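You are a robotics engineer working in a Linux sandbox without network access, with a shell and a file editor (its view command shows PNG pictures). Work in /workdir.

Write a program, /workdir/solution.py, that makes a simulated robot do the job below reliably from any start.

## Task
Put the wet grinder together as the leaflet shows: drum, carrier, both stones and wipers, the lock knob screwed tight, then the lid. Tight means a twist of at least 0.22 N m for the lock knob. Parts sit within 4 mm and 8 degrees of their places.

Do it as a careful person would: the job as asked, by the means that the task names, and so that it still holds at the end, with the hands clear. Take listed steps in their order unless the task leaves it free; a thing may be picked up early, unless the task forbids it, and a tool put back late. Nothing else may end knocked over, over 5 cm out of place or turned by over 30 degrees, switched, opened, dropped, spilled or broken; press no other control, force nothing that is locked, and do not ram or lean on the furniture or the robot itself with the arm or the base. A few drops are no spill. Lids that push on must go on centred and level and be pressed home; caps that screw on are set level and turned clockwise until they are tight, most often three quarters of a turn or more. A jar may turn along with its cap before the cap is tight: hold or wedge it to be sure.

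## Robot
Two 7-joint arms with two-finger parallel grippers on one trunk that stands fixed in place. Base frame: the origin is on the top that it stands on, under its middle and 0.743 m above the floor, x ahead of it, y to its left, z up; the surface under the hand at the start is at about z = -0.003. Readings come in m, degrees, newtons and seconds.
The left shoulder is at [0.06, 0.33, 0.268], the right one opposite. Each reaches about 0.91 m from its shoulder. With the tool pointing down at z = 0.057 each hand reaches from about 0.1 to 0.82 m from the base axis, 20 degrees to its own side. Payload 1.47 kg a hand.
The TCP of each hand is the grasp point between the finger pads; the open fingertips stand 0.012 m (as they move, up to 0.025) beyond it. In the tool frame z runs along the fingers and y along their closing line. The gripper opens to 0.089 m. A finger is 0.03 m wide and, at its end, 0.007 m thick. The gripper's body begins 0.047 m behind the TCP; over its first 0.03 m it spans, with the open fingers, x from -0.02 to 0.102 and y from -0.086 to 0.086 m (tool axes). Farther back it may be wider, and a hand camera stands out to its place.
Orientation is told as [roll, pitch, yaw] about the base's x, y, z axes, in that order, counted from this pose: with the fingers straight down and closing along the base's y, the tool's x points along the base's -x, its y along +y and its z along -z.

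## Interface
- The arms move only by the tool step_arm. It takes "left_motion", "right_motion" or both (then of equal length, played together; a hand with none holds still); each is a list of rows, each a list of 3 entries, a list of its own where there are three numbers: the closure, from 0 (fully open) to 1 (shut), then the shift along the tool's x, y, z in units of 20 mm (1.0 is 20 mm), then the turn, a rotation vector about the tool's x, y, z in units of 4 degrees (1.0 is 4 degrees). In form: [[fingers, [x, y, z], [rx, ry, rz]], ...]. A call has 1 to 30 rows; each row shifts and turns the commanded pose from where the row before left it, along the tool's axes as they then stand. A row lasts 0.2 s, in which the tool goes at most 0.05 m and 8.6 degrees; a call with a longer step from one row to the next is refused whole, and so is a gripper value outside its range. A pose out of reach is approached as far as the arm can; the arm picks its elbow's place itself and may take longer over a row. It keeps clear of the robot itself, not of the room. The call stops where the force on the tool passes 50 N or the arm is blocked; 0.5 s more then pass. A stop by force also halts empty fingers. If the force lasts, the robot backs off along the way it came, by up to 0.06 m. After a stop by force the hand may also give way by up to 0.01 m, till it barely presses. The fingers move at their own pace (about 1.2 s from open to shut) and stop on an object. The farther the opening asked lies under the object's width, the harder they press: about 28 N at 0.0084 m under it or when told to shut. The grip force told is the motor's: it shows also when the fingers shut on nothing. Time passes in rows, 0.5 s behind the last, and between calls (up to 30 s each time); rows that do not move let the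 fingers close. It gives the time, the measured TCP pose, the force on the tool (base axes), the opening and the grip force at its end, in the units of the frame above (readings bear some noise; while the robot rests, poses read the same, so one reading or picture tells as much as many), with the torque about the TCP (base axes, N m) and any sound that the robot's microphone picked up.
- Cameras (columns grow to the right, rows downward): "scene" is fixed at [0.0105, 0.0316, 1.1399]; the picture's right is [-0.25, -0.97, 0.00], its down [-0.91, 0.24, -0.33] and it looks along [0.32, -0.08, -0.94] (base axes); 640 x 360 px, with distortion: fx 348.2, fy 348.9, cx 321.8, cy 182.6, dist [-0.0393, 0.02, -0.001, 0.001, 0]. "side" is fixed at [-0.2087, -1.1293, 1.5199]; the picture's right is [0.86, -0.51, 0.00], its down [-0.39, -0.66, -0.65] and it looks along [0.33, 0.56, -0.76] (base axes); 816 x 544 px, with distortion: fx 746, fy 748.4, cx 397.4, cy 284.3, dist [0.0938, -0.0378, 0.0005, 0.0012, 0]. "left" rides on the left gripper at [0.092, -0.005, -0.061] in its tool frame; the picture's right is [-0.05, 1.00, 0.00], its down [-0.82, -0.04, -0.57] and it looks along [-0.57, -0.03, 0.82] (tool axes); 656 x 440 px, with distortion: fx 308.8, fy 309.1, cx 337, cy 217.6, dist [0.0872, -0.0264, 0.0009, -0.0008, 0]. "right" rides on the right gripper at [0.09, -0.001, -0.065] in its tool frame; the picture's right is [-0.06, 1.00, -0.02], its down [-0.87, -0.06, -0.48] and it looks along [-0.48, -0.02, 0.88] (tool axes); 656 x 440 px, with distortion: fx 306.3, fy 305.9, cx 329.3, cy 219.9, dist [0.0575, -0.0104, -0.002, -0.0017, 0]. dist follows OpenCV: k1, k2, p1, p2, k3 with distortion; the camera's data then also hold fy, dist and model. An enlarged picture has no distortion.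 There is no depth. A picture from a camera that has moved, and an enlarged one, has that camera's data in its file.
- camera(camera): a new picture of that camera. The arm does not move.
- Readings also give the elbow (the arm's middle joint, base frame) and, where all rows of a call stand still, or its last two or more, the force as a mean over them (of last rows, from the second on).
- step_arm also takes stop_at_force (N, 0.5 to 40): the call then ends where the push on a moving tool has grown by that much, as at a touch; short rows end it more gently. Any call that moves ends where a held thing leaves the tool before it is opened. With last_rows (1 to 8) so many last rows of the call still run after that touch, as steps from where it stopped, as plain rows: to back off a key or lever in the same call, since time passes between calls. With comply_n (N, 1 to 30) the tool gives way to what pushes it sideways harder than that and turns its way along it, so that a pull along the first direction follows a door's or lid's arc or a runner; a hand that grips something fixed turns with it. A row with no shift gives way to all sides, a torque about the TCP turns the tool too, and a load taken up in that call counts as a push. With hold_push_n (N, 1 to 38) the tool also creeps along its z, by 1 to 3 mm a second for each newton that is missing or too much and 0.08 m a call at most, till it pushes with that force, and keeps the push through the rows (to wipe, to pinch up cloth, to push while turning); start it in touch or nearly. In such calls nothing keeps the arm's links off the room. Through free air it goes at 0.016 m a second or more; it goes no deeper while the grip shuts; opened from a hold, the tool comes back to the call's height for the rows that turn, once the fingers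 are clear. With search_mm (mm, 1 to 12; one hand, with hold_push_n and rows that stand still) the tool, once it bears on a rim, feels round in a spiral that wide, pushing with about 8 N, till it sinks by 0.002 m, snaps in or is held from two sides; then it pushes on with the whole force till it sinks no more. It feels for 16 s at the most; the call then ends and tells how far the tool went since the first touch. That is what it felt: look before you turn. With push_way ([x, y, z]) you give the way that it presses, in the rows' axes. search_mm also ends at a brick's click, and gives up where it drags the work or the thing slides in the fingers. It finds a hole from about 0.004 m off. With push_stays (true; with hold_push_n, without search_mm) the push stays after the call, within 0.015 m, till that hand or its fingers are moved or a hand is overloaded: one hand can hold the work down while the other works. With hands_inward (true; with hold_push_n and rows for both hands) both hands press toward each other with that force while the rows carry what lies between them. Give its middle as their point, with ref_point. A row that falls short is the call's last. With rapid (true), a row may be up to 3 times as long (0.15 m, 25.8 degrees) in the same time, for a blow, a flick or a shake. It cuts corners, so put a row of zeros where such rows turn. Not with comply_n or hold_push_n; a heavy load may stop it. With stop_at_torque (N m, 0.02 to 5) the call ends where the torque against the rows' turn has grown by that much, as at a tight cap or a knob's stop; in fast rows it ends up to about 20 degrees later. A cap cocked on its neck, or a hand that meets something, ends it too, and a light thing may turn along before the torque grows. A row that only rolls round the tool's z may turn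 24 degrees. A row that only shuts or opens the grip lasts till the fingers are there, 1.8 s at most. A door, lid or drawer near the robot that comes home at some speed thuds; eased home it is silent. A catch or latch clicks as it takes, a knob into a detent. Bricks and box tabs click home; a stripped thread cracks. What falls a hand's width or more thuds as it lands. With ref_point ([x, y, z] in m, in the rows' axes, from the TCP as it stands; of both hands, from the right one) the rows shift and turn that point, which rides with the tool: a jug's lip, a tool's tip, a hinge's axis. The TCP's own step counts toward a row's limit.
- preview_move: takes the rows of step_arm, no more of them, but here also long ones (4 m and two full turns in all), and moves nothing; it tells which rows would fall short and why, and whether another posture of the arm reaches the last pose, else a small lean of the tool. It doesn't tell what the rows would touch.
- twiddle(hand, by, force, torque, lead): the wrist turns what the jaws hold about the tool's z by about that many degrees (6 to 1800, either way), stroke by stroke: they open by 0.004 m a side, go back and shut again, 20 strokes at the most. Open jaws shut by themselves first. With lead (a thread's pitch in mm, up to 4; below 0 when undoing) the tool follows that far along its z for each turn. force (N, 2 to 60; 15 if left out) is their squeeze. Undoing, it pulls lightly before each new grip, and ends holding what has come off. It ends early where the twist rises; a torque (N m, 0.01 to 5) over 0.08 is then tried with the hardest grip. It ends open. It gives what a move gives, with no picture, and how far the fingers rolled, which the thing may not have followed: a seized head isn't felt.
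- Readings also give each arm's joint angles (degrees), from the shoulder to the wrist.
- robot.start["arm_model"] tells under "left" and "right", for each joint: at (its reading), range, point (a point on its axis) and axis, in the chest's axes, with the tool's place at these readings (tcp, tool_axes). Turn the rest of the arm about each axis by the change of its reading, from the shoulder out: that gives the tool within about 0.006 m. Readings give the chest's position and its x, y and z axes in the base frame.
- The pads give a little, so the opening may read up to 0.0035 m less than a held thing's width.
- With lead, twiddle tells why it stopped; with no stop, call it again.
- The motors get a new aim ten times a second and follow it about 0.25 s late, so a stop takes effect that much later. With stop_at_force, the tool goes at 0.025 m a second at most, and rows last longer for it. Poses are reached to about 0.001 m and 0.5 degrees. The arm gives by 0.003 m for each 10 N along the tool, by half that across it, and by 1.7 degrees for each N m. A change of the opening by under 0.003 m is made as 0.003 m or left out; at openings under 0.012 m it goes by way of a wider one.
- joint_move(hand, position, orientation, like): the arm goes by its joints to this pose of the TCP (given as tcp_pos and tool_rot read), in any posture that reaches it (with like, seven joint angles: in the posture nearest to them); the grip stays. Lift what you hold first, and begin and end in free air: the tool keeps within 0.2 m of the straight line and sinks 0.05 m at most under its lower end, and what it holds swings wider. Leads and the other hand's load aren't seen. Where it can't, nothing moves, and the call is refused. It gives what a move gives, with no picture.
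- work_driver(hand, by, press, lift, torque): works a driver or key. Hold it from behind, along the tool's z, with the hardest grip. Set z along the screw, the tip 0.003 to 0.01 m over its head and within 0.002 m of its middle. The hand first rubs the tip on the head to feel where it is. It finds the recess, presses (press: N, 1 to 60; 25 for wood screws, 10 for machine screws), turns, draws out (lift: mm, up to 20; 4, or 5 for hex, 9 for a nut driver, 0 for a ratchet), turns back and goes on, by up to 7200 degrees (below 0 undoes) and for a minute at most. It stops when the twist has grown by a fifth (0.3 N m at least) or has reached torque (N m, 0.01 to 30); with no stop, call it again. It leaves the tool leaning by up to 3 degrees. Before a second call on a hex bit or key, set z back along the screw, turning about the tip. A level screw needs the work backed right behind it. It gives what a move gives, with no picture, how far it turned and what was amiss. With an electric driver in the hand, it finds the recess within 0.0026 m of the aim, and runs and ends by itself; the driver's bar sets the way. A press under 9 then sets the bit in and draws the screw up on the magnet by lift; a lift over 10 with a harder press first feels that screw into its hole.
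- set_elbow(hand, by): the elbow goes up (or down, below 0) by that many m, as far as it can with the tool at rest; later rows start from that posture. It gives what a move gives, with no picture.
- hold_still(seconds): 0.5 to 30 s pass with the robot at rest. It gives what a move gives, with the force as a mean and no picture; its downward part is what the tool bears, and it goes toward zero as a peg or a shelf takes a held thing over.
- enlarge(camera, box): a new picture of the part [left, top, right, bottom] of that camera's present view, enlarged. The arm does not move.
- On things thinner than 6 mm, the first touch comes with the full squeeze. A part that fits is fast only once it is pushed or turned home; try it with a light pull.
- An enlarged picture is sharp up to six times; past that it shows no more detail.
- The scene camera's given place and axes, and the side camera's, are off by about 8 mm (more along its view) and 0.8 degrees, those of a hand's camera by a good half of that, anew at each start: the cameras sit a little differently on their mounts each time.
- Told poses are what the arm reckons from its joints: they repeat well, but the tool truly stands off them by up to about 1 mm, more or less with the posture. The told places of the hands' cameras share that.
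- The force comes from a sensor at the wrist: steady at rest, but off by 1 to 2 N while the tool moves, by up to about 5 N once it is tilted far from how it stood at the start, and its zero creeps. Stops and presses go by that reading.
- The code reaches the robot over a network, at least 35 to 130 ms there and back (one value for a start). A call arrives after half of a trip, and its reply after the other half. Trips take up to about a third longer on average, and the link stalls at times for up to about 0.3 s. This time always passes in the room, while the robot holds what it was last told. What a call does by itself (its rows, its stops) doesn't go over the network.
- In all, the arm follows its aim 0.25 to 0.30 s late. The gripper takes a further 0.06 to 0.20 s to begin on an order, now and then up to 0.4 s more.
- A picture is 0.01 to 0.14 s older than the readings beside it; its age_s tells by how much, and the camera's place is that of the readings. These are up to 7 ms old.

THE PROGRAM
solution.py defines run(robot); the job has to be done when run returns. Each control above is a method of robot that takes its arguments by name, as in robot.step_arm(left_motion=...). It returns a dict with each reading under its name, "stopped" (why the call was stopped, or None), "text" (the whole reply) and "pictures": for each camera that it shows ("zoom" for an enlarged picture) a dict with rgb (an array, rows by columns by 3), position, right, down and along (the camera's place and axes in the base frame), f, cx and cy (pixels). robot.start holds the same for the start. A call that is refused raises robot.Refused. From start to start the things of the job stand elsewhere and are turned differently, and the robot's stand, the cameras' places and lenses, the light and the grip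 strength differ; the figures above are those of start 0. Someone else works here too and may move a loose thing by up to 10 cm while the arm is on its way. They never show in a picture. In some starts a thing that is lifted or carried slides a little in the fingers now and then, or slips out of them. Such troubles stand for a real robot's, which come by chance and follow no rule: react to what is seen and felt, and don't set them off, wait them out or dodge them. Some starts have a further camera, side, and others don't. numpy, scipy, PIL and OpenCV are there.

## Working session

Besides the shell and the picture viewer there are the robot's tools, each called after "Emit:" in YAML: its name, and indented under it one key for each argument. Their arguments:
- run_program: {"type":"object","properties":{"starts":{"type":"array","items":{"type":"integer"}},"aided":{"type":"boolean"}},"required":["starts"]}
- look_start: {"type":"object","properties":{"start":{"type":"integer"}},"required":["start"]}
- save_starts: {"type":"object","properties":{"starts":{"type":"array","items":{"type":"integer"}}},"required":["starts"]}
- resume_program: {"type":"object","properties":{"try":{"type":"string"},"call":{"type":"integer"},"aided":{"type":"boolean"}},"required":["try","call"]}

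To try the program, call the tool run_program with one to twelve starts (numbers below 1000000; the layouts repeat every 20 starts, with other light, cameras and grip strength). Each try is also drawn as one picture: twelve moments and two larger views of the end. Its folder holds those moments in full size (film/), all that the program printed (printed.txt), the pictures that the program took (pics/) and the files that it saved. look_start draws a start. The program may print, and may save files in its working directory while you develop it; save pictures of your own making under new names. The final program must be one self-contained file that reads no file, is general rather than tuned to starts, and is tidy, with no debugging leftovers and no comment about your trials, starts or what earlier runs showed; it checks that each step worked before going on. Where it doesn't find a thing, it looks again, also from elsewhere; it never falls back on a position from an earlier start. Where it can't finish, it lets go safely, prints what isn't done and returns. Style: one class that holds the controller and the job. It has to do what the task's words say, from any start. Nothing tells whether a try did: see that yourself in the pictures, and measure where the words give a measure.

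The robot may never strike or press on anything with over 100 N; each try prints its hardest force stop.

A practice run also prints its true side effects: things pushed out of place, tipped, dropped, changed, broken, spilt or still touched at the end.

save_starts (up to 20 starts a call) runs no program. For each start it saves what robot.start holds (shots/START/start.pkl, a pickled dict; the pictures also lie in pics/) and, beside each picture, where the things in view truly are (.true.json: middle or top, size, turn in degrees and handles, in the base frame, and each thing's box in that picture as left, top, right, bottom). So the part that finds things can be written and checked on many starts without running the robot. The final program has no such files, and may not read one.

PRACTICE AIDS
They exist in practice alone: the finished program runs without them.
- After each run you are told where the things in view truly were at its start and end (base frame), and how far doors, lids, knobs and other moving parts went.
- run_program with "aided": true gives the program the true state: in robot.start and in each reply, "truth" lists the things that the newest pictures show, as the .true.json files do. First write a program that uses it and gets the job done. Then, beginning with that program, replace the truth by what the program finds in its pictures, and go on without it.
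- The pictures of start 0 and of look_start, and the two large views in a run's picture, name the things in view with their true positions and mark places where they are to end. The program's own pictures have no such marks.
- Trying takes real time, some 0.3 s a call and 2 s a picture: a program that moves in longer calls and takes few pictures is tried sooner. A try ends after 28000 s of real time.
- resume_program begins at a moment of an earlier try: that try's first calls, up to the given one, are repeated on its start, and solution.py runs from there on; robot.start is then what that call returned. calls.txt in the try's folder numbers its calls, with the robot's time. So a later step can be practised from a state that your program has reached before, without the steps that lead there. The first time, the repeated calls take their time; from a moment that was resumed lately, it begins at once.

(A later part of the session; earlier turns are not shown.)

View /workdir/dev/m.png

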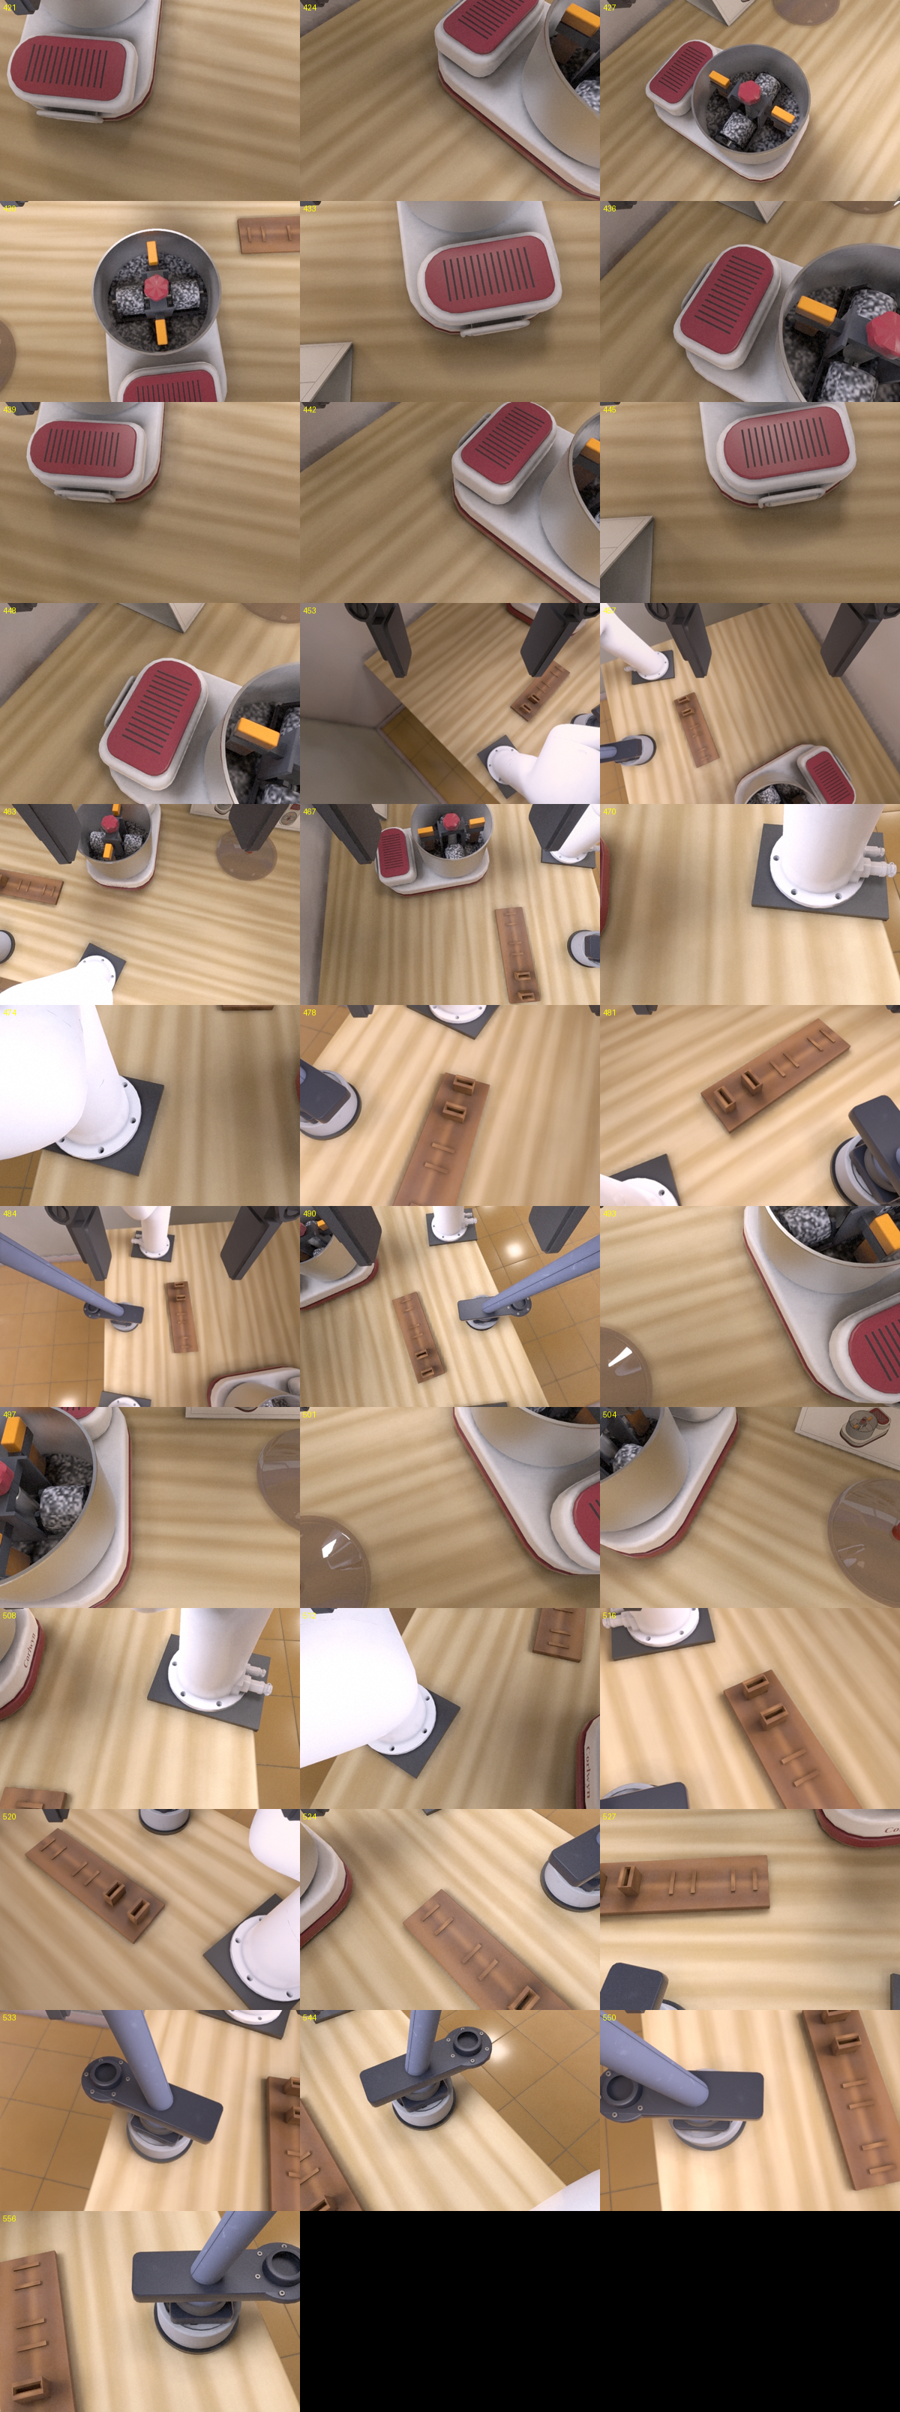

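```bash
cd /workdir/dev; sed -n 1,330p body2.py
```

```text
    # ------------------------------------------------------------ planning

    def seats(self, kind):
        """The free places for a kind of part, by number."""
        taken = [thing.seat for thing in self.fitted(kind)]
        return {number: pose(rot([0, 0, heading(host.pose[:3, 0])]), apply(host.pose, self.mm(*spot)))
                for host in self.fitted(PLACES[kind].host)
                for number, spot in enumerate(PLACES[kind].seats) if number not in taken}

    def sits(self, thing, goal):
        """Whether a thing is in a place; its seat would stop it from lying lower than that."""
        off = (thing.pose - goal)[:3, 3] * 1000
        turned = tilt("knob", thing.pose) if thing.kind == "knob" else astray(thing.kind, thing.pose, goal)
        return norm(off * [1, 1, 1 if off[2] > 0 else 0.5]) < PLACES[thing.kind].play and turned < 8

    def hover(self, T):
        return T @ shift(z=-0.06)

    def chance(self):
        """A random cost that grows with the tries, so that a choice that fails is not made for ever."""
        return self.random.uniform(0, np.clip(self.tries - 2, 0, 3))

    def holds(self, thing):
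        """The ways in which a hand might take a thing, the easiest first.

        A wiper that points at the hand's camera cannot be measured in the fingers, so it is not fitted that way.
        """
        found, rolls = [], range(-20, 21, 10) if thing.kind == "stone" else [0]
        for point, yaws, width, depth, cost in GRIPS[thing.kind]:
            width *= self.scale
            for yaw, lean, roll in product(yaws, range(-180, 180, 9), rolls):
                at = thing.pose @ turn(x=roll) @ pose(facing(yaw), self.mm(*point)) @ turn(y=lean)
                slope = angle(at[:3, 2], -UP)
                T = at @ shift(z=self.mm(depth) * (1 - slope / 70) - fingertip(width) / 1000)
                end_on = thing.kind == "wiper" and angle(thing.pose[:3, 2], T[:3, :3] @ (9, 0, -7)) < 24
                for hand in SIDES if slope < STEEPEST else ():
                    strain = max(self.strain(hand, T), self.strain(hand, self.hover(T)))
                    strain += 10 * max(0, norm(apply(T, [0.1, 0, -0.08])[:2] - self.shoulder[hand][:2]) - 0.5)
                    found.append(Bag(cost=cost + strain + (abs(lean) + slope) / 20 + self.chance(), hand=hand, tool=T,
                                     width=width, awkward=cost >= AWKWARD or end_on, gap=None,
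                                     height=at[2, 3] - max(0.003, depth / 2000)))
        return cheapest(found)

    def clear(self, thing, hold):
        """Raises a hold off what the thing lies on and chooses the opening; tells whether the hand has room."""
        if hold.gap is not None:
            return hold.gap > 0
        hand, hold.gap = hold.hand, 0
        spare = hold.height - apply(hold.tool, hand_model(round(hold.width)).solids[1])[:, 2].min()
        onward = hold.tool[:2, 0] * hold.tool[2, 0]
        raised = (shift(*onward * min(6 * up, 0.018), up) @ hold.tool for up in np.arange(0, max(spare, 0.001), 0.001))
        T = next((T for T in raised if self.room(hand, T, hold.width, thing) > 0.0015), None)
        if T is None:
            return False
        way_in = [T @ shift(z=-back) for back in (0, 0.008, 0.02, 0.04)]
        way_in += [shift(z=up) @ self.hover(T) for up in np.arange(5) * 0.04]
        way_out = [shift(z=up) @ T for up in (0.02, 0.05, 0.1)]
        room, gap = max((min(self.room(hand, step, gap) for step in way_in), gap)
                        for gap in (min(hold.width + 16, OPEN), hold.width + 8))
        if room > 0.001 and all(self.room(hand, step, hold.width, thing) > 0.001 for step in way_out):
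            hold.tool, hold.gap, hold.held = T, gap, inv(T) @ thing.pose
            hold.cost += max(0, 0.005 - room) * 500
        return hold.gap > 0

    def seating(self, kind, held, goal, near=None):
        """The tool pose that brings a part to a goal; held is the part's pose in the tool's frame.

        Where the part is round, the hand stays upright (stones) or keeps the yaw of the pose near.
        """
        T = goal @ inv(held)
        if kind == "stone":
            down = inv(goal)[:3, :3] @ T[:3, 2]
            return goal @ turn(x=-heading([-down[2], down[1]])) @ inv(held)
        if near is not None and kind in ("drum", "lid", "knob"):
            return goal @ turn(z=wrap(heading(near[:3, 1]) - heading(T[:3, 1]))) @ inv(held)
        return T

    def lowest(self, thing, hold, T):
        """How far above pose T the hand has room to let go of a thing; None if it cannot be fitted so."""
        if thing.kind == "knob" and (norm(hold.held[:2, 3]) > 0.002 or angle(hold.held[:3, 2], -UP) > 4):
            return None
        for lift in np.arange(0, self.mm(PLACES[thing.kind].aims[1]) + 1e-4, 0.001):
            way = (shift(z=lift + more) @ T for more in (0, 0.01, 0.03))
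            if all(self.room(hold.hand, step, hold.width + 4, thing) > 0.001 for step in way):
                return lift
        return None

    def effort(self, hand, T, thing, held):
        """The strain of bringing a load down to a pose."""
        if angle(T[:3, 2], -UP) > STEEPEST:
            return np.inf
        top = shift(z=max(0, self.cruise(T, thing, held) - T[2, 3])) @ T
        return max(self.strain(hand, T), self.strain(hand, top))

    def puts(self, thing, hold):
        """The ways to fit a held thing, the easiest first; the heavy drum would creep if it were spun."""
        found = []
        for seat, goal in () if hold.awkward else self.seats(thing.kind).items():
            for yaw in range(0, 360, 180 if PERIODS[thing.kind] == 180 else 30):
                T = self.seating(thing.kind, hold.held, goal @ turn(z=yaw))
                spin = angle(T[:3, 0], hold.tool[:3, 0]) / 60 if thing.kind == "drum" else 0
                found.append(Bag(cost=self.effort(hold.hand, T, thing, hold.held) + spin, seat=seat, yaw=yaw, tool=T))
        for put in cheapest(found):
            lift = self.lowest(thing, hold, put.tool)
            if lift is not None:
                put.cost += lift * 100
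                yield put

    def beds(self, thing, hand):
        """Free spots for a thing, the handiest first, each with its cost and the frames in which it may lie there.

        A wiper has to lie so that the arm nearer to the grinder can take it by the head with a leaning hand.
        """
        nearer = min(SIDES, key=lambda arm: norm(self.shoulder[arm] - self.known("base")[0].pose[:3, 3]))
        clutter = np.vstack([STAND.cloud, self.clutter(thing)])[:, :2]
        need = np.ptp(MODELS[thing.kind].corners, axis=0).max() * self.scale / 2 + 0.01
        free = [(norm(clutter - spot[:2]).min() - need, norm((spot - self.shoulder[hand])[:2]), spot)
                for spot in self.spots]

        def takeable(frame):
            T = frame @ pose(DOWN, (0.035, 0, 0.01)) @ turn(y=42) @ shift(z=-0.03)
            return all(self.strain(nearer, step) < 1.5 and self.room(nearer, step, 50, thing) > 0.003
                       for step in (T, self.hover(T), shift(z=0.08) @ self.hover(T)))

        for bed in cheapest(Bag(cost=abs(away - 0.33) * 5 - min(gap, 0.1) * 20 + self.chance(), spot=spot)
                            for gap, away, spot in free if gap > 0):
            frames = (shift(*bed.spot) @ turn(z=yaw) for yaw in range(0, 360, 30))
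            bed.frames = [frame for frame in frames if thing.kind != "wiper" or takeable(frame)]
            if bed.frames:
                yield bed

    def rests(self, thing, hold):
        """The ways to set a held thing down; upright is best, but a wiper is tipped onto its wide face."""
        def rate(cost, T):
            W = T @ hold.held
            cost += 15 * (abs(W[2, 2]) - abs(W[2, 0])) if thing.kind == "wiper" else tilt(thing.kind, W) / 4
            return Bag(cost=cost + self.effort(hold.hand, T, thing, hold.held), tool=T)

        found, beds = [], list(islice(self.beds(thing, hold.hand), 3))
        for lean, roll in product(range(-54, 55, 6), (-25, 0, 25) if thing.kind == "wiper" else [0]):
            T = pose(DOWN) @ turn(x=roll) @ turn(y=lean)
            T = turn(z=-heading((T @ hold.held)[:3, 2])) @ T
            corners = self.corners(thing, T @ hold.held)
            T = shift(*-corners.min(0) - np.ptp(corners, axis=0) * [0.5, 0.5, 0]) @ T
            if apply(T, hand_model(round(hold.width)).corners)[:, 2].min() > 0.001:
                for bed in beds:
                    found += cheapest(rate(bed.cost, frame @ T) for frame in bed.frames)[:1]
        for rest in cheapest(found):
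            way = [self.hover(rest.tool), *(shift(z=up) @ rest.tool for up in (0.002, 0.05, 0.1, 0.15))]
            if all(self.room(hold.hand, step, hold.width + 8, thing) > 0.002 for step in way):
                yield rest

    def reachable(self, thing, hold, options):
        """The first of a few ways to put a thing that the arm can go, if need be after unwinding with it."""
        ways = list(islice(options(thing, hold), 3))
        for number, way in enumerate(ways * (2 if thing.hand else 1)):
            if number == len(ways):
                self.unwind(hold.hand)
            if self.reaches(hold.hand, [way.tool], thing, hold.held):
                return way
        return None

    def plan(self, things):
        """Chooses one of the things and a hold, if any, by which it can be fitted or else set down better."""
        holds = sorted(((thing, hold) for thing in things for hold in self.holds(thing)), key=lambda pair: pair[1].cost)
        for options in (self.puts, self.rests):
            ways = []
            for thing, hold in holds:
                if len(ways) >= 10 and hold.cost > min(way.cost for way in ways):
                    break
                if self.clear(thing, hold):
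                    ways += [Bag(cost=hold.cost + put.cost, thing=thing, hold=hold)
                             for put in islice(options(thing, hold), 1)]
            for way in cheapest(ways)[:15]:
                thing, hold = way.thing, way.hold
                if (self.reaches(hold.hand, [self.hover(hold.tool), hold.tool], thing, hold.held)
                        and self.reachable(thing, hold, options)):
                    note("plan", thing.kind, hold.hand, options.__name__, way.cost, hold.width, hold.gap, self.polar(hold.hand, hold.tool))
                    return thing, hold
        return things[self.tries % len(things)], None

    def wall_grips(self, drum, over):
        """The tool poses, in the drum's frame, with which both hands can bring it over the shaft, or None."""
        start, goal, ways = drum.pose[:3, 3], self.seats("drum")[0][:3, 3], []
        places = [start + 0.06 * UP, start, [*start[:2], over], [*goal[:2], over], goal]
        for yaw in range(-75, 76, 5):
            stops, grips = [pose(rot([0, 0, yaw]), place) for place in places], {}
            for hand, side in SIDES.items():
                options = []
                for flip, lean in product((0, 180), range(-45, 46, 9)):
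                    pads = pose(facing(flip), self.mm(0, side * WALL.radius, WALL.height))
                    path = [stop @ pads @ turn(y=lean) @ shift(z=-0.012) for stop in stops]
                    options.append(Bag(cost=max(self.strain(hand, T) for T in path) + abs(lean) / 60, path=path))
                grips[hand] = next((option for option in cheapest(options)
                                    if all(self.room(hand, T, WALL.gap) > 0.002 for T in option.path)), None)
            if all(grips.values()):
                ways.append(Bag(cost=sum(grip.cost for grip in grips.values()) + abs(yaw) / 100,
                                paths={hand: grip.path for hand, grip in grips.items()}))
        for way in cheapest(ways):
            if self.previewed(way.paths):
                note("wall grips", way.cost, [self.polar(hand, way.paths[hand][1]) for hand in SIDES])
                return {hand: inv(drum.pose) @ path[1] for hand, path in way.paths.items()}
        return None

    # ------------------------------------------------------------ checking

    def measure(self, hand, thing, spread, points=None, frame=None):
        """Takes a thing's pose anew from a hand's picture; tells whether it is about where it was."""
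        view = self.look(hand, self.corners(thing) if points is None else points)
        T, share = self.refine(thing, [view], thing.pose, spread, 5, frame)
        show(self, [view], thing, T, "measure", share)
        if share > 0.55:
            thing.pose = T
        return share > 0.55

    def holding(self, thing):
        return self.gap(thing.hand) > thing.hold.width / 2

    def measure_hold(self, thing):
        """Measures how a thing lies in the fingers; tells whether the picture agrees with any such hold."""
        if not self.holding(thing):
            raise self.lost(thing, "slipped out of the fingers")
        tool, view = self.tool(thing.hand), self.look(thing.hand, self.corners(thing))
        pads = shift(z=0.015)
        starts = [pads @ nudge([x, 0, z, 0, pitch, 0]) @ inv(pads) @ thing.pose
                  for x, z, pitch in product((0, -6, 6), (0, 7), (0, -12, 12))]
        starts += [thing.pose @ turn(z=30)] * (thing.kind == "knob")
        best, most = None, 0
        for number, start in enumerate(starts):
            spread = [3, 0.3, 3, 0.5, 5, 5 if thing.kind == "knob" else 0.5]
            T, share = self.refine(thing, [view], tool @ start, spread, 5, pose(tool[:3, :3], (tool @ start)[:3, 3]))
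            if share > most + (0.04 if number else 0):
                best, most = T, share
            if most > 0.8:
                break
        show(self, [view], thing, tool @ thing.pose if best is None else best, "hold", most)
        if most > 0.55:
            thing.pose = thing.hold.held = inv(tool) @ best
        return most > 0.55

    def feel_stone(self, hand, goal, slide=0):
        """Whether the shut fingers find the top of a stone where it belongs; they may then slide it along its axle."""
        self.grip(hand, 0)

        def over():
            return apply(self.tool(hand), hand_model(0).corners)[:, 2].min() - goal[2, 3] - self.mm(23.1)

        start = self.tool(hand)
        touched = self.move(hand, shift(z=-over() - 0.005) @ start, 0.002, stop_at_force=3)
        found = bool(touched) and abs(over()) < 0.0035
        note("felt", touched, over() * 1000)
        if found and slide:
            push = {"hold_push_n": 6, "push_way": list(-start[2, :3])}
            self.stay(hand, 3, **push)
            self.move(hand, shift(*goal[:3, 0] * slide) @ self.aim(hand), 0.0005, **push)
            note("slid", slide * 1000, goal[:3, 0] @ (self.tool(hand) - start)[:3, 3] * 1000, self.now[hand + "_contact_force"])
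        self.move(hand, start, 0.008)
        return found

    def centre_stone(self, hand, stone, goal):
        """Slides a seated stone back to the middle of its notches if it was seen to one side; the hand gives a little."""
        for _ in range(3):
            off = (inv(goal) @ stone.pose)[0, 3]
            note("stone off", off * 1000)
            if abs(off) < 0.0015 or not self.feel_stone(hand, goal, -off - np.sign(off) * 0.0015):
                break
            self.grip(hand, OPEN)
            stone.pose = goal
            self.measure(hand, stone, [2, 2, 2, 1, 1, 2])

    # ------------------------------------------------------------ handling

    def confirm(self, hand, thing):
        """A last look at a thing before it is taken."""
        standing = tilt(thing.kind, thing.pose) < 1
        if not self.measure(hand, thing, [3, 3, 0.4, 0.3, 0.3, 3] if standing else [3, 3, 1, 2, 2, 3]):
            raise self.lost(thing, "is no longer where it was")

    def find_flats(self, drum, hold):
        """Feels the drum's eight-sided tube from three sides and turns the pads to where it is narrowest."""
        phase = 0
        for yaw in (0, 15, -15):
            self.move(hold.hand, drum.pose @ turn(z=yaw) @ inv(hold.held))
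            self.grip(hold.hand, 0)
            phase -= self.gap(hold.hand) * np.exp(8j * np.radians(yaw))
            note("felt tube", self.gap(hold.hand))
            self.grip(hold.hand, hold.gap)
        self.move(hold.hand, drum.pose @ turn(z=np.angle(phase, deg=True) / 8) @ inv(hold.held))

    def pick(self, thing, hold):
        hand = hold.hand
        self.grip(hand, hold.gap)
        self.travel(hand, self.hover(hold.tool))
        self.confirm(hand, thing)
        T = thing.pose @ inv(hold.held)
        self.settle(hand, self.hover(T))
        self.move(hand, T, 0.004, stop_at_force=5)
        note("descended", self.now["stopped"], (inv(T) @ self.tool(hand))[:3, 3] * 1000, self.now[hand + "_joint angles"])
        if norm((self.tool(hand) - T)[:3, 3]) < (0.004 if self.tries < 4 else 0.007):
            if thing.kind == "drum":
                self.find_flats(thing, hold)
            self.grip(hand, 0)
            self.stay(hand, 2)
            thing.hand, thing.hold, thing.pose = hand, hold, inv(self.tool(hand)) @ thing.pose
            note("grip", self.gap(hand), hold.width, self.now[hand + "_gripper_force"], self.now[hand + "_contact_force"])
            if abs(self.gap(hand) - hold.width) < 6.5 and self.measure_hold(thing):
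                return
            self.grip(hand, hold.gap)
        self.forget(thing)
        self.move(hand, self.hover(self.tool(hand)), 0.008)
        raise RuntimeError(f"the fingers missed the {thing.kind}")

    def drag(self, thing):
        """Draws a thing that no hand can take over the table into the open, with the shut fingers on top of it."""
        corners, clutter = self.corners(thing), np.vstack([STAND.cloud, self.clutter(thing)])[:, :2]
        top = corners[corners[:, 2] > corners[:, 2].max() - 0.0015].mean(0)
        ways = [rot([0, 0, yaw])[:, 0] for yaw in range(0, 360, 15)]
        way = max(ways, key=lambda way: sum(norm(clutter - (top + way * far)[:2]).min() for far in (0.01, 0.03, 0.05)))
        hemmed = corners[:, 2].min() < self.table + 0.02 and norm(clutter - top[:2]).min() < 0.15
        options = []
        for hand, yaw, lean, aside in product(SIDES, range(0, 360, 30), (0, 15, 30), (0, 0.01)):
            T = pose(facing(yaw, lean * np.cross(UP, way)), top + way * aside) @ shift(z=-fingertip(0) / 1000)
            if hemmed and abs(way @ T[:3, 1]) * aside < 0.003:
                options.append(Bag(cost=self.strain(hand, T) + lean / 15 + aside * 100, hand=hand, tool=T))
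        for option in cheapest(options):
            hand, T = option.hand, option.tool
            steps = [shift(*way * far + UP * up) @ T for far in (0, 0.02, 0.04) for up in (0, 0.03, 0.06)]
            if all(self.room(hand, step, 0, thing) > 0.002 for step in steps) and self.visit(hand, shift(z=0.2) @ T):
                self.grip(hand, 0)
```

```bash
cd /workdir/dev; sed -n 331,660p body2.py
```

```text
                self.move(hand, shift(z=0.03) @ T)
                self.move(hand, shift(z=-0.004) @ T, 0.002, stop_at_force=2)
                self.move(hand, shift(*way * 0.04) @ self.tool(hand), 0.003, hold_push_n=4, push_way=list(-T[2, :3]))
                note("dragged", way, self.polar(hand, T), self.now[hand + "_contact_force"])
                self.move(hand, shift(z=0.06) @ self.tool(hand))
                break
        raise self.lost(thing, "could not be taken where it lay")

    def lift(self, thing):
        """Lifts a thing straight up or, where the arm is too cramped for that, back the way the hand came."""
        hand, start = thing.hand, self.tool(thing.hand)
        stopped = self.move(hand, shift(z=0.04) @ start, 0.006, stop_at_force=30)
        if not stopped and self.tool(hand)[2, 3] < start[2, 3] + 0.035:
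            stopped = self.move(hand, self.hover(self.tool(hand)), 0.006, stop_at_force=10)
        note("lifted", self.gap(hand), self.now[hand + "_contact_force"], stopped)
        if stopped:
            self.stay(hand, 8)
        if not self.holding(thing):
            raise self.lost(thing, "slipped out of the fingers")
        if stopped:
            self.let_go(thing)
            raise RuntimeError(f"the {thing.kind} is caught")

    def lift_drum(self, drum):
        """Lifts the drum by its tube, but sets it back if it creeps in the fingers."""
        start, depth = self.tool(drum.hand), drum.pose[2, 3]
        self.drum_lifts += 1
        self.lift(drum)
        self.measure_hold(drum)
        if drum.pose[2, 3] > depth + 0.0018 and tilt("drum", drum.home) < 3 and self.tries < PATIENCE - 4:
            self.move(drum.hand, start, 0.003, stop_at_force=8)
            self.let_go(drum)
            raise RuntimeError("the drum creeps in the fingers")

    def draw_nearer(self, drum):
        """Slides the drum over the table, by its tube, towards the arm that does not reach it."""
        out = max((at - drum.pose[:3, 3] for at in self.shoulder.values()), key=norm)
        steps = (shift(*rot([0, 0, heading(out) + yaw]) @ [0.04, 0, 0]) for yaw in sorted(range(-60, 61, 10), key=abs))
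        body = shift(z=0.016) @ drum.pose @ sized(self.scale)
        step = next((step for step in steps if self.apart(MODELS["drum"], step @ body, drum, 0.02) > 0.015), None)
        hold = None if step is None else self.plan([drum])[1]
        if hold is None:
            raise RuntimeError("the drum is out of reach for two hands")
        self.pick(drum, hold)
        self.move(hold.hand, shift(z=0.002) @ step @ self.tool(hold.hand), 0.003, stop_at_force=20)
        self.let_go(drum)
        self.drum_lifts += 1

    def heave(self, drum):
        """Carries the drum onto the shaft with both hands on its wall; if that fails, sets it back."""
        over = self.seats("drum")[0][2, 3] + self.mm(PLACES["drum"].entry) + 0.015
        grips = self.wall_grips(drum, over)
        if grips is None:
            return self.draw_nearer(drum)
        hand = min(SIDES, key=lambda arm: grips[arm][2, 2])
        for arm, go in ((OTHER[hand], self.travel), (hand, self.sweep)):
            self.grip(arm, WALL.gap)
            go(arm, shift(z=0.06) @ drum.pose @ grips[arm])
        self.confirm(hand, drum)
        for arm in SIDES:
            self.settle(arm, shift(z=0.06) @ drum.pose @ grips[arm])
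        start, rise = drum.pose @ grips[hand], shift(z=over - drum.pose[2, 3])
        self.helper = inv(grips[hand]) @ grips[OTHER[hand]]
        drum.hand, drum.hold, drum.pose = hand, WALL, inv(grips[hand])
        try:
            if self.move(hand, start, 0.004, stop_at_force=5):
                raise RuntimeError("the fingers missed the drum")
            self.grip(hand, 0)
            self.stay(hand, 2)
            note("pinched", [(self.gap(arm), self.now[arm + "_contact_force"]) for arm in SIDES])
            if any(abs(self.gap(arm) - WALL.width) > 4 for arm in SIDES):
                raise RuntimeError("the fingers missed the drum")
            if self.move(hand, rise @ start, 0.008) or not self.thread_drum(drum):
                self.move(hand, shift(*(start - self.tool(hand))[:2, 3]) @ self.tool(hand), 0.01, stop_at_force=15)
                self.move(hand, start, 0.004, stop_at_force=5)
                raise RuntimeError("two hands did not get the drum onto the shaft")
        finally:
            self.let_go(drum)
            self.helper = None

    def thread_drum(self, drum):
        """Brings the drum over the shaft and feels round till it sinks; if it does not, lifts it clear again."""
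        hand, goal, top = drum.hand, self.seats("drum")[0], self.tool(drum.hand)[2, 3]

        def level(z, aside=0j):
            T = self.seating("drum", drum.pose, goal, self.asked[hand])
            return shift(aside.real, aside.imag, z - T[2, 3]) @ T

        if self.move(hand, level(top), 0.01):
            return False
        views = [self.look(arm, self.corners(drum)) for arm in SIDES]
        T, share = self.refine(drum, views, self.where(drum), [2, 2, 2, 1, 1, 1], 5)
        show(self, views, drum, T, "hold", share)
        if share < 0.55:
            return False
        drum.pose = inv(self.tool(hand)) @ T
        height, bottom, stalls = top, (goal @ inv(drum.pose))[2, 3], 0
        for _ in range(16):
            aside = 0.0005 * np.sqrt(stalls) * np.exp(2.4j * stalls)
            self.move(hand, level(height + 0.003, aside), 0.002)
            self.move(hand, level(bottom - 0.003, aside), 0.002, stop_at_force=9)
            note("threaded", stalls, (self.where(drum) - goal)[:3, 3] * 1000, [(self.gap(arm), self.now[arm + "_contact_force"]) for arm in SIDES])
            stalls += self.tool(hand)[2, 3] > height - 0.002
            height = self.tool(hand)[2, 3]
            if height < bottom + 0.01:
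                return True
        self.move(hand, level(top), 0.005, stop_at_force=30)
        return False

    def let_go(self, thing):
        """Opens, draws back and forgets the thing, which may settle anyhow."""
        hand, thing.home = thing.hand, self.where(thing)
        self.forget(thing)
        self.grip(hand, thing.hold.gap)
        self.move(hand, self.hover(self.tool(hand)), 0.008)

    def set_down(self, thing):
        rest = self.reachable(thing, thing.hold, self.rests)
        T = rest.tool if rest else thing.hold.tool
        note("set down", thing.kind, rest and rest.cost, tilt(thing.kind, T @ thing.pose), self.polar(thing.hand, T))
        self.travel(thing.hand, shift(z=0.04) @ T)
        self.move(thing.hand, shift(z=-0.01) @ T, 0.003, stop_at_force=4)
        self.let_go(thing)

    def lower(self, thing, put, search):
        """One try at bringing a thing down into its place; gives the goal if it went in or left the fingers."""
        hand, kind, place = thing.hand, thing.kind, PLACES[thing.kind]
        if not self.measure_hold(thing):
            thing.hold.awkward = True
            raise RuntimeError(f"the {kind} has shifted in the fingers")
        host = self.fitted(place.host)[0]
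        if kind not in ("drum", "carrier"):
            host.pose = host.home
            thread = apply(host.pose @ sized(self.scale), MODELS["base"].solids[3]) if kind == "knob" else None
            self.measure(hand, host, WOBBLE[host.kind], thread, host.pose @ shift(z=self.mm(72)))
        goal = self.seats(kind)[put.seat] @ turn(z=put.yaw)
        T = self.seating(kind, thing.pose, goal, put.tool)
        lift = self.lowest(thing, thing.hold, T)
        if lift is None:
            thing.hold.awkward = self.tries > 2
            raise RuntimeError(f"the {kind} cannot be fitted as it is held")
        top, bottom = T[2, 3] + self.mm(place.entry) + 0.012, T[2, 3] + lift + self.mm(place.aims[0])

        def level(z):
            return shift(z=z - self.tool(hand)[2, 3]) @ self.tool(hand)

        def done():
            return not self.holding(thing) or self.tool(hand)[2, 3] - T[2, 3] < self.mm(place.taken)

        self.settle(hand, shift(z=top - T[2, 3]) @ T)
        self.move(hand, shift(z=bottom - T[2, 3]) @ T, 0.002, stop_at_force=6)
        note("lowered", kind, lift, self.now["stopped"], (inv(goal) @ self.where(thing))[:3, 3] * 1000, self.now[hand + "_contact_force"], self.now[hand + "_moment"])
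        if search and not done():
            self.stay(hand, 2, hold_push_n=8, search_mm=4, push_way=list(-self.tool(hand)[2, :3]))
            note("searched", self.now["stopped"], self.now["text"][-260:-130])
            if not done():
                self.move(hand, level(bottom), 0.002, stop_at_force=6)
            if done() and self.holding(thing) and host.kind == "base":
                goal = self.follow(thing, goal)
            note("lowered", kind, (inv(goal) @ self.where(thing))[:3, 3] * 1000, self.now[hand + "_contact_force"])
        if done() and (kind != "knob" or not self.holding(thing) or self.catches(hand)):
            return goal
        self.move(hand, level(top), 0.005, stop_at_force=30)
        return None

    def catches(self, hand):
        """Turns the knob under a light push without letting go; tells whether the thread then holds it in a pull."""
        self.move(hand, self.tool(hand) @ turn(z=120), hold_push_n=5)
        pushed = self.tool(hand)
        self.move(hand, shift(z=0.008) @ pushed, 0.001, stop_at_force=7)
        note("pulled", pushed[:3, 3] * 1000, self.tool(hand)[:3, 3] * 1000, self.now["stopped"], self.now[hand + "_contact_force"])
        return self.tool(hand)[2, 3] < pushed[2, 3] + 0.003

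    def follow(self, thing, goal):
        """Takes the grinder to stand where a part has felt its way onto the shaft; gives the new goal."""
        moved = shift(*(self.where(thing) - goal)[:2, 3])
        note("followed", moved[:3, 3] * 1000)
        for other in self.things:
            if other.seat is not None:
                other.pose, other.home = moved @ other.pose, moved @ other.home
        return moved @ goal

    def tighten(self, knob):
        """Gives the knob a turn, takes it at the full depth again and turns on till it takes the full twist."""
        hand, slid = knob.hand, (knob.pose - inv(knob.hold.tool) @ knob.home)[2, 3]
        for by in (360, *[1800] * 8):
            reply = self.call("twiddle", hand=hand, by=by, lead=PITCH, torque=TORQUE)
            note("twiddle", reply["fingers rolled"], reply["stopped"], self.tool(hand)[:3, 3] * 1000, slid * 1000, self.gap(hand))
            self.closure[hand], self.asked[hand] = max(0, 1 - self.gap(hand) / OPEN), self.tool(hand)
            if reply["stopped"]:
                return "rose to the torque" in reply["stopped"]
            if by == 360 and slid > 0.002:
                self.move(hand, self.tool(hand) @ shift(z=slid), 0.002, stop_at_force=3)
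        return False

    def release(self, hand, thing):
        """Opens as far as there is room, so that the fingers do not draw a fitted thing back up."""
        width, way = max(thing.hold.width, self.gap(hand)), [shift(z=up) @ self.tool(hand) for up in (0, 0.02, 0.04)]
        roomy = (more for more in (16, 8) if all(self.room(hand, step, width + more, thing) > 0.003 for step in way))
        self.grip(hand, width + next(roomy, 4))

    def secure(self, thing, seat, goal):
        """Screws or presses a thing home, lets go and checks that it sits."""
        hand, kind, fast = thing.hand, thing.kind, True
        gripped = self.holding(thing)
        if kind == "knob":
            fast = gripped and self.tighten(thing)
        elif kind == "lid" and self.where(thing)[2, 3] > goal[2, 3] + 0.0018:
            fast = gripped and not self.stay(hand, 8, hold_push_n=15)
            note("pressed", (inv(goal) @ self.where(thing))[:3, 3] * 1000, self.now[hand + "_contact_force"])
        thing.pose, thing.home, thing.hand, thing.seat = goal, goal, None, seat
        if gripped:
            self.release(hand, thing)
        self.move(hand, shift(z=0.04) @ self.tool(hand), 0.005)
        felt = kind == "stone" and self.feel_stone(hand, goal)
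        self.move(hand, shift(z=0.04) @ self.tool(hand))
        self.grip(hand, OPEN)
        if kind == "knob":
            thing.pose = goal @ turn(z=heading((inv(goal) @ self.tool(hand))[:3, 0]))
        seen = self.measure(hand, thing, [2, 2, 2, 1, 1, 10 if kind == "knob" else 2])
        seen = felt if kind == "stone" else seen and self.sits(thing, goal)
        if felt:
            self.centre_stone(hand, thing, goal)
        thing.pose = goal
        if not (fast and seen):
            raise self.lost(thing, "did not go home")

    def on_thread(self, thing):
        """Whether the thing is the knob and already sits on the shaft."""
        seat = self.seats("knob").get(0)
        off = (self.where(thing) - seat)[:3, 3]
        return thing.kind == "knob" and norm(off[:2]) < 0.003 and off[2] < self.mm(PLACES["knob"].taken)

    def install(self, kind):
        """Takes a part, unless one is held already, and fits it or sets it down so that it can be fitted.

        A drum that one hand has twice failed to carry is taken with both.
        """
        thing = next((thing for thing in self.things if thing.hand), None)
        if thing is None:
            loose = [thing for thing in self.loose() if thing.kind == kind]
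            if not loose:
                raise LookupError(f"not found: {', '.join(self.missing())}")
            if kind == "drum" and self.drum_lifts > 1 and tilt(kind, loose[0].pose) < 1:
                self.drum_lifts = 1
                return self.heave(loose[0])
            thing, hold = self.plan(loose)
            if hold is None:
                return self.drag(thing)
            self.pick(thing, hold)
            if kind == "knob" and self.on_thread(thing):
                return self.secure(thing, 0, self.seats(kind)[0])
            (self.lift_drum if kind == "drum" else self.lift)(thing)
        put = self.reachable(thing, thing.hold, self.puts)
        if put is None:
            return self.set_down(thing)
        self.travel(thing.hand, shift(z=self.mm(PLACES[thing.kind].entry) + 0.012) @ put.tool)
        for attempt in range(3):
            goal = self.lower(thing, put, thing.kind == "wiper" or (attempt > 0 and thing.kind != "stone"))
            if goal is not None:
                return self.secure(thing, put.seat, goal)
        thing.hold.awkward = True
        raise RuntimeError(f"the {thing.kind} does not go in")

    # ------------------------------------------------------------ the order of work

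    def to_do(self):
        return [kind for number, kind in enumerate(ORDER) if len(self.fitted(kind)) <= ORDER[:number].count(kind)]

    def take_stock(self):
        """After a mishap: opens empty hands a little and, unless a part is still held, forgets all loose ones."""
        for hand in SIDES:
            if self.closure[hand] == 1:
                self.stay(hand, 8)
                if self.load(hand) and not self.holding(self.load(hand)):
                    self.forget(self.load(hand))
                if not self.load(hand):
                    self.grip(hand, self.gap(hand) + 12)
        if not any(self.load(hand) for hand in SIDES):
            for thing in self.loose():
                self.forget(thing)

    def assemble(self):
        """Fits the parts in their order, trying again after a mishap."""
        fewest = len(ORDER)
        while self.to_do() and self.tries < PATIENCE:
            self.tries += 1
            try:
                self.survey()
                if self.to_do():
                    self.install(self.to_do()[0])
            except (RuntimeError, self.robot.Refused) as mishap:
                print(f"Trying again: {mishap}")
                note("MISHAP", str(mishap))
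                self.take_stock()
            if len(self.to_do()) < fewest:
                fewest, self.tries = len(self.to_do()), 0

    def put_away(self, hand):
        """Sets down what a hand still holds, on a free spot or else right below it, and parks the hand."""
        if self.load(hand):
            with suppress(RuntimeError, self.robot.Refused):
                self.set_down(self.load(hand))
        if self.load(hand):
            self.move(hand, shift(z=self.table - self.tool(hand)[2, 3]) @ self.tool(hand), 0.003, stop_at_force=4)
            self.let_go(self.load(hand))
        self.park(hand)

    def run(self):
        """Does the job; whatever happens, puts the hands away and tells the outcome."""
        try:
            self.assemble()
        except Exception as problem:
            print(f"Giving up: {problem}")
        for hand in SIDES:
            try:
                self.put_away(hand)
            except (RuntimeError, self.robot.Refused) as problem:
                print(f"The {hand} hand is not put away: {problem}")
        print(f"Not fitted: {', '.join(self.to_do())}" if self.to_do() else "The grinder is assembled.")


def run(robot):
    Grinder(robot).run()
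```

```bash
cd /workdir/dev; sed -n 478,494p ../runs/077_start808/calls.txt | cut -c1-160; cat hook_mini.py; cat build.sh; cat tail.py; cat resume.py; cat final.py; ls ../shots | tr '\n' ' '; ls
```

```text
478 1207.8 s enlarge
479 1207.9 s preview_move
480 1214.5 s step_arm
481 1214.6 s enlarge
482 1218.0 s preview_move
483 1224.0 s step_arm
484 1224.1 s enlarge
485 1230.7 s step_arm
486 1231.6 s step_arm
487 1231.7 s preview_move
488 1238.3 s step_arm
489 1239.3 s step_arm
490 1239.4 s enlarge
491 1239.9 s preview_move
492 1246.5 s step_arm
493 1246.6 s enlarge
494 1246.7 s preview_move

def mini(robot):
    g=Grinder.__new__(Grinder); g.robot=Counted(robot); g.now={}; g.helper=None
    g.call('hold_still',seconds=0.5)
    g.asked={h:g.tool(h) for h in SIDES}; g.closure={h:(1.0 if g.now[h+'_gripper_force']>5 else 1-g.gap(h)/OPEN) for h in SIDES}
    g.things=[]; g.scale=1.0
    return g
def snap(g,name,cam,box):
    r=g.robot.enlarge(camera=cam,box=box); cv2.imwrite(name,r['pictures']['zoom']['rgb'][::-1,::-1,::-1])
def st(g,h,tag): print(tag,g.tool(h)[:3,3]*1000,g.now[h+'_tool_rot'],g.now[h+'_contact_force'],g.now[h+'_moment'],'gap %.1f'%g.gap(h),'j7',g.now[h+'_joint angles'][6],(g.now['stopped'] or '')[:70])
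#!/bin/sh
# dev build; extra files (hooks) may be given
cd /workdir/dev && cat core.py shapes.py body.py body2.py tail.py "$@" > ../solution.py && python -c "import ast;ast.parse(open('../solution.py').read())" && echo built


# ---- dev tail
import pickle,time
np.set_printoptions(suppress=True,linewidth=200,precision=2)
COUNT=[0,0]
def note(*a): print('[%d]'%COUNT[1],*[round(float(x),4) if isinstance(x,(float,np.floating)) else x[:75] if isinstance(x,str) and x.startswith('stopped in') else x for x in a],file=open('log.txt','a'))
def show(g,views,thing,T,tag,share):
    ims=[]
    for view in views[:2]:
        im=(255*(view.rgb/255.)**0.7).astype(np.uint8)[...,::-1].copy()
        for p in outline(view,MODELS[thing.kind],inv(g.eye(view))@T@sized(g.scale))[1]: cv2.circle(im,(int(p[0]*16),int(p[1]*16)),10,(0,255,0),-1,cv2.LINE_AA,4)
        ims.append(cv2.resize(im[::-1,::-1],(656,440)))
    im=np.hstack(ims); cv2.putText(im,'%s %s %.2f'%(tag,thing.kind,share),(5,22),0,.8,(0,255,255),2)
    cv2.imwrite('v%03d_%s_%s.jpg'%(COUNT[0],tag,thing.kind),im)
    if thing.pose is None: d=np.r_[T[:3,3]*1000,tilt(thing.kind,T),heading(T[:3,0])]
    else:
        W=g.where(thing); A=g.tool(thing.hand)[:3,:3] if thing.hand else np.eye(3); d=np.r_[A.T@(T-W)[:3,3]*1000,A.T@rotvec(T@inv(W))]
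    note('v%03d'%COUNT[0],tag,thing.kind,'share %.2f'%share,d); COUNT[0]+=1
    if share<0.7 or tag=='rejected' or (tag=='found' and tilt(thing.kind,T)>10):
        for v in views: v.image=None; v.screens=[]
        pickle.dump(dict(views=views,T=T,thing=thing,state={k:v for k,v in vars(g).items() if k not in('robot','lens','now')},now={k:v for k,v in g.now.items() if k!='pictures'}),open('d%03d.pkl'%(COUNT[0]-1),'wb'))
        for v in views: v.image=cv2.GaussianBlur(np.sqrt(v.rgb.astype(np.float32)/255),(0,0),0.8)
_call=Grinder.call
def call(self,control,**k):
    r=_call(self,control,**k)
    for key in r:
        if ('sound' in key or 'heard' in key) and r[key]: note('SOUND',r[key])
    if control=='step_arm' and r['stopped'] and ('stop_at_force' not in k or 'limit' in r['stopped']): note('STOP',r['stopped'][8:140])
    return r
Grinder.call=call
class Counted:
    def __init__(s,r): s._r=r
    def __getattr__(s,k):
        f=getattr(s._r,k)
        if k in('start','Refused'): return f
        def g(**a): COUNT[1]+=1; return f(**a)
        return g
_install=Grinder.install
def install(self,kind):
    pickle.dump({k:v for k,v in vars(self).items() if k not in('robot','lens','now')},open('state%04d.pkl'%COUNT[1],'wb'))
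    note('== install',kind,'try',self.tries,'cpu %.0f'%time.process_time()); return _install(self,kind)
Grinder.install=install
_assemble=Grinder.assemble
def assemble(self):
    import traceback
    try: _assemble(self)
    except Exception: note('EXC',traceback.format_exc()[-900:]); raise
Grinder.assemble=assemble
def setup(g): pass
def run(robot):
    import traceback
    t=time.time(); g=Grinder(Counted(robot))
    try: setup(g); g.run()
    except Exception:
        note('EXC',traceback.format_exc()[-900:]); print('EXC',traceback.format_exc()[-300:])
    note('real',time.time()-t,'cpu',time.process_time())
# usage: resume.py RUNDIR CALL [extra hook files]  -> builds solution.py that resumes from stateCALL.pkl
import sys,pickle,json,base64,subprocess,zlib
run,call=sys.argv[1],int(sys.argv[2])
st=open(f'../runs/{run}/state{call:04d}.pkl','rb').read()
open('hook_tmp.py','w').write(f'''
import base64,zlib
def run(robot):
    import traceback
    t=time.time(); g=Grinder.__new__(Grinder); g.robot=Counted(robot); g.now={{}}; COUNT[1]={call}
    vars(g).update(pickle.loads(zlib.decompress(base64.b64decode({base64.b64encode(zlib.compress(st))!r})))); g.tries=0
    g.lens={{h:make_view(robot.camera(camera=h)['pictures'][h]) for h in SIDES}}
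    for x in g.things:
        if not hasattr(x,'home'): x.home=x.pose
    g.helper=None; vars(g).setdefault('drum_lifts',0); g.call('hold_still',seconds=0.5)
    for k,v in dict(asked={{h:g.tool(h) for h in SIDES}},traces=[],unseen=[]).items(): vars(g).setdefault(k,v)
    try: setup(g); g.run()
    except Exception:
        note('EXC',traceback.format_exc()[-900:]); print('EXC',traceback.format_exc()[-300:])
    note('real',time.time()-t,'cpu',time.process_time())
''')
subprocess.run(['./build.sh','hook_tmp.py',*[a for a in sys.argv[3:] if a.endswith('.py')]])
# builds the final solution.py: no dev tail, no note/show lines
import re,ast
src=''.join(open('/workdir/dev/'+f).read() for f in ('core.py','shapes.py','body.py','body2.py'))
out=[l for l in src.splitlines() if not re.match(r'\s*(note|show)\(',l)]
txt='\n'.join(out).rstrip()+'\n'; tree=ast.parse(txt)
open('/workdir/solution.py','w').write(txt)
for n,l in enumerate(out,1):
    if len(l)>120 or re.search(r'\b(note|show)\(',l): print(n,len(l),l.strip())
names={}
for x in ast.walk(tree):
    for k in (getattr(x,'id',None),getattr(x,'attr',None)):
        if k and isinstance(getattr(x,'ctx',None),ast.Load): names[k]=1
for x in ast.walk(tree):
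    if isinstance(x,ast.FunctionDef):
        if x.name not in names and x.name!='__init__': print('unused def',x.name)
        loads={y.id for y in ast.walk(x) if isinstance(y,ast.Name) and isinstance(y.ctx,ast.Load)}
        st={y.id for y in ast.walk(x) if isinstance(y,ast.Name) and isinstance(y.ctx,ast.Store)}|{a.arg for a in x.args.args}
        if st-loads-{'_','self'}: print('unused in',x.name,st-loads-{'_','self'})
print(len(out),'lines')
0 1 10 11 12 13 14 15 16 17 18 19 2 3 4 5 6 7 8 9 bad2_carrier4.pkl
bad2_drum2.pkl
bad2_knob1.pkl
bad2_stone2.pkl
bad2_wiper1.pkl
bad2_wiper2.pkl
bad2_wiper3.pkl
bad2_wiper4.pkl
bad2_wiper99.pkl
bad_knob.pkl
bad_stone.pkl
bad_wiper.pkl
body.py
body2.py
body2_pre_heave.py
body2_v2.py
body2_v3.py
body2_v4.py
body2_v5.py
body2_v6.py
body_pre_heave.py
body_v1.py
body_v2.py
body_v3.py
body_v4.py
body_v5.py
body_v6.py
build.sh
c1.py
cal.pkl
car.pkl
cl.sh
collect_tail.py
core.py
core_ij.py
core_v1.py
det.py
dv.py
dv_ij.py
e1.py
ed.py
exp_head.py
final.py
final_v1.py
final_v2.py
final_v3.py
final_v4.py
final_v5.py
final_v6.py
g_car.py
g_fing.py
g_grip.py
g_left.py
g_left2.py
he_left.pkl
hook_cmd.py
hook_dr.py
hook_drop.py
hook_exp.py
hook_k1.py
hook_mini.py
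hook_st.py
hook_st2.py
hook_tmp.py
hook_ts.py
hook_two.py
hook_two2.py
hook_uw.py
j1.py
j2.py
j3.py
j4.py
lay.py
lg.sh
lib0.py
m.png
m2.png
m3.png
m512.png
mc.py
mc1.txt
mc2.py
mc2.txt
mont.py
o0.txt
o1.txt
off.py
p1.py
plans0.pkl
plans1.pkl
probe.py
resume.py
scenes0.png
scenes1.png
shape.py
shapes.py
shapes_v1.py
showdata.py
t1.py
t10.py
t11.py
t12.py
t13.py
t14.py
t15.py
t16.py
t17.py
t18.py
t19.py
t2.py
t20.py
t21.py
t22.py
t23.py
t24.py
t25.py
t26.py
t3.py
t4.py
t5.py
t6.py
t7.py
t8.py
t9.py
tab.py
tail.py
tail0.py
vis.py
zm.py
```

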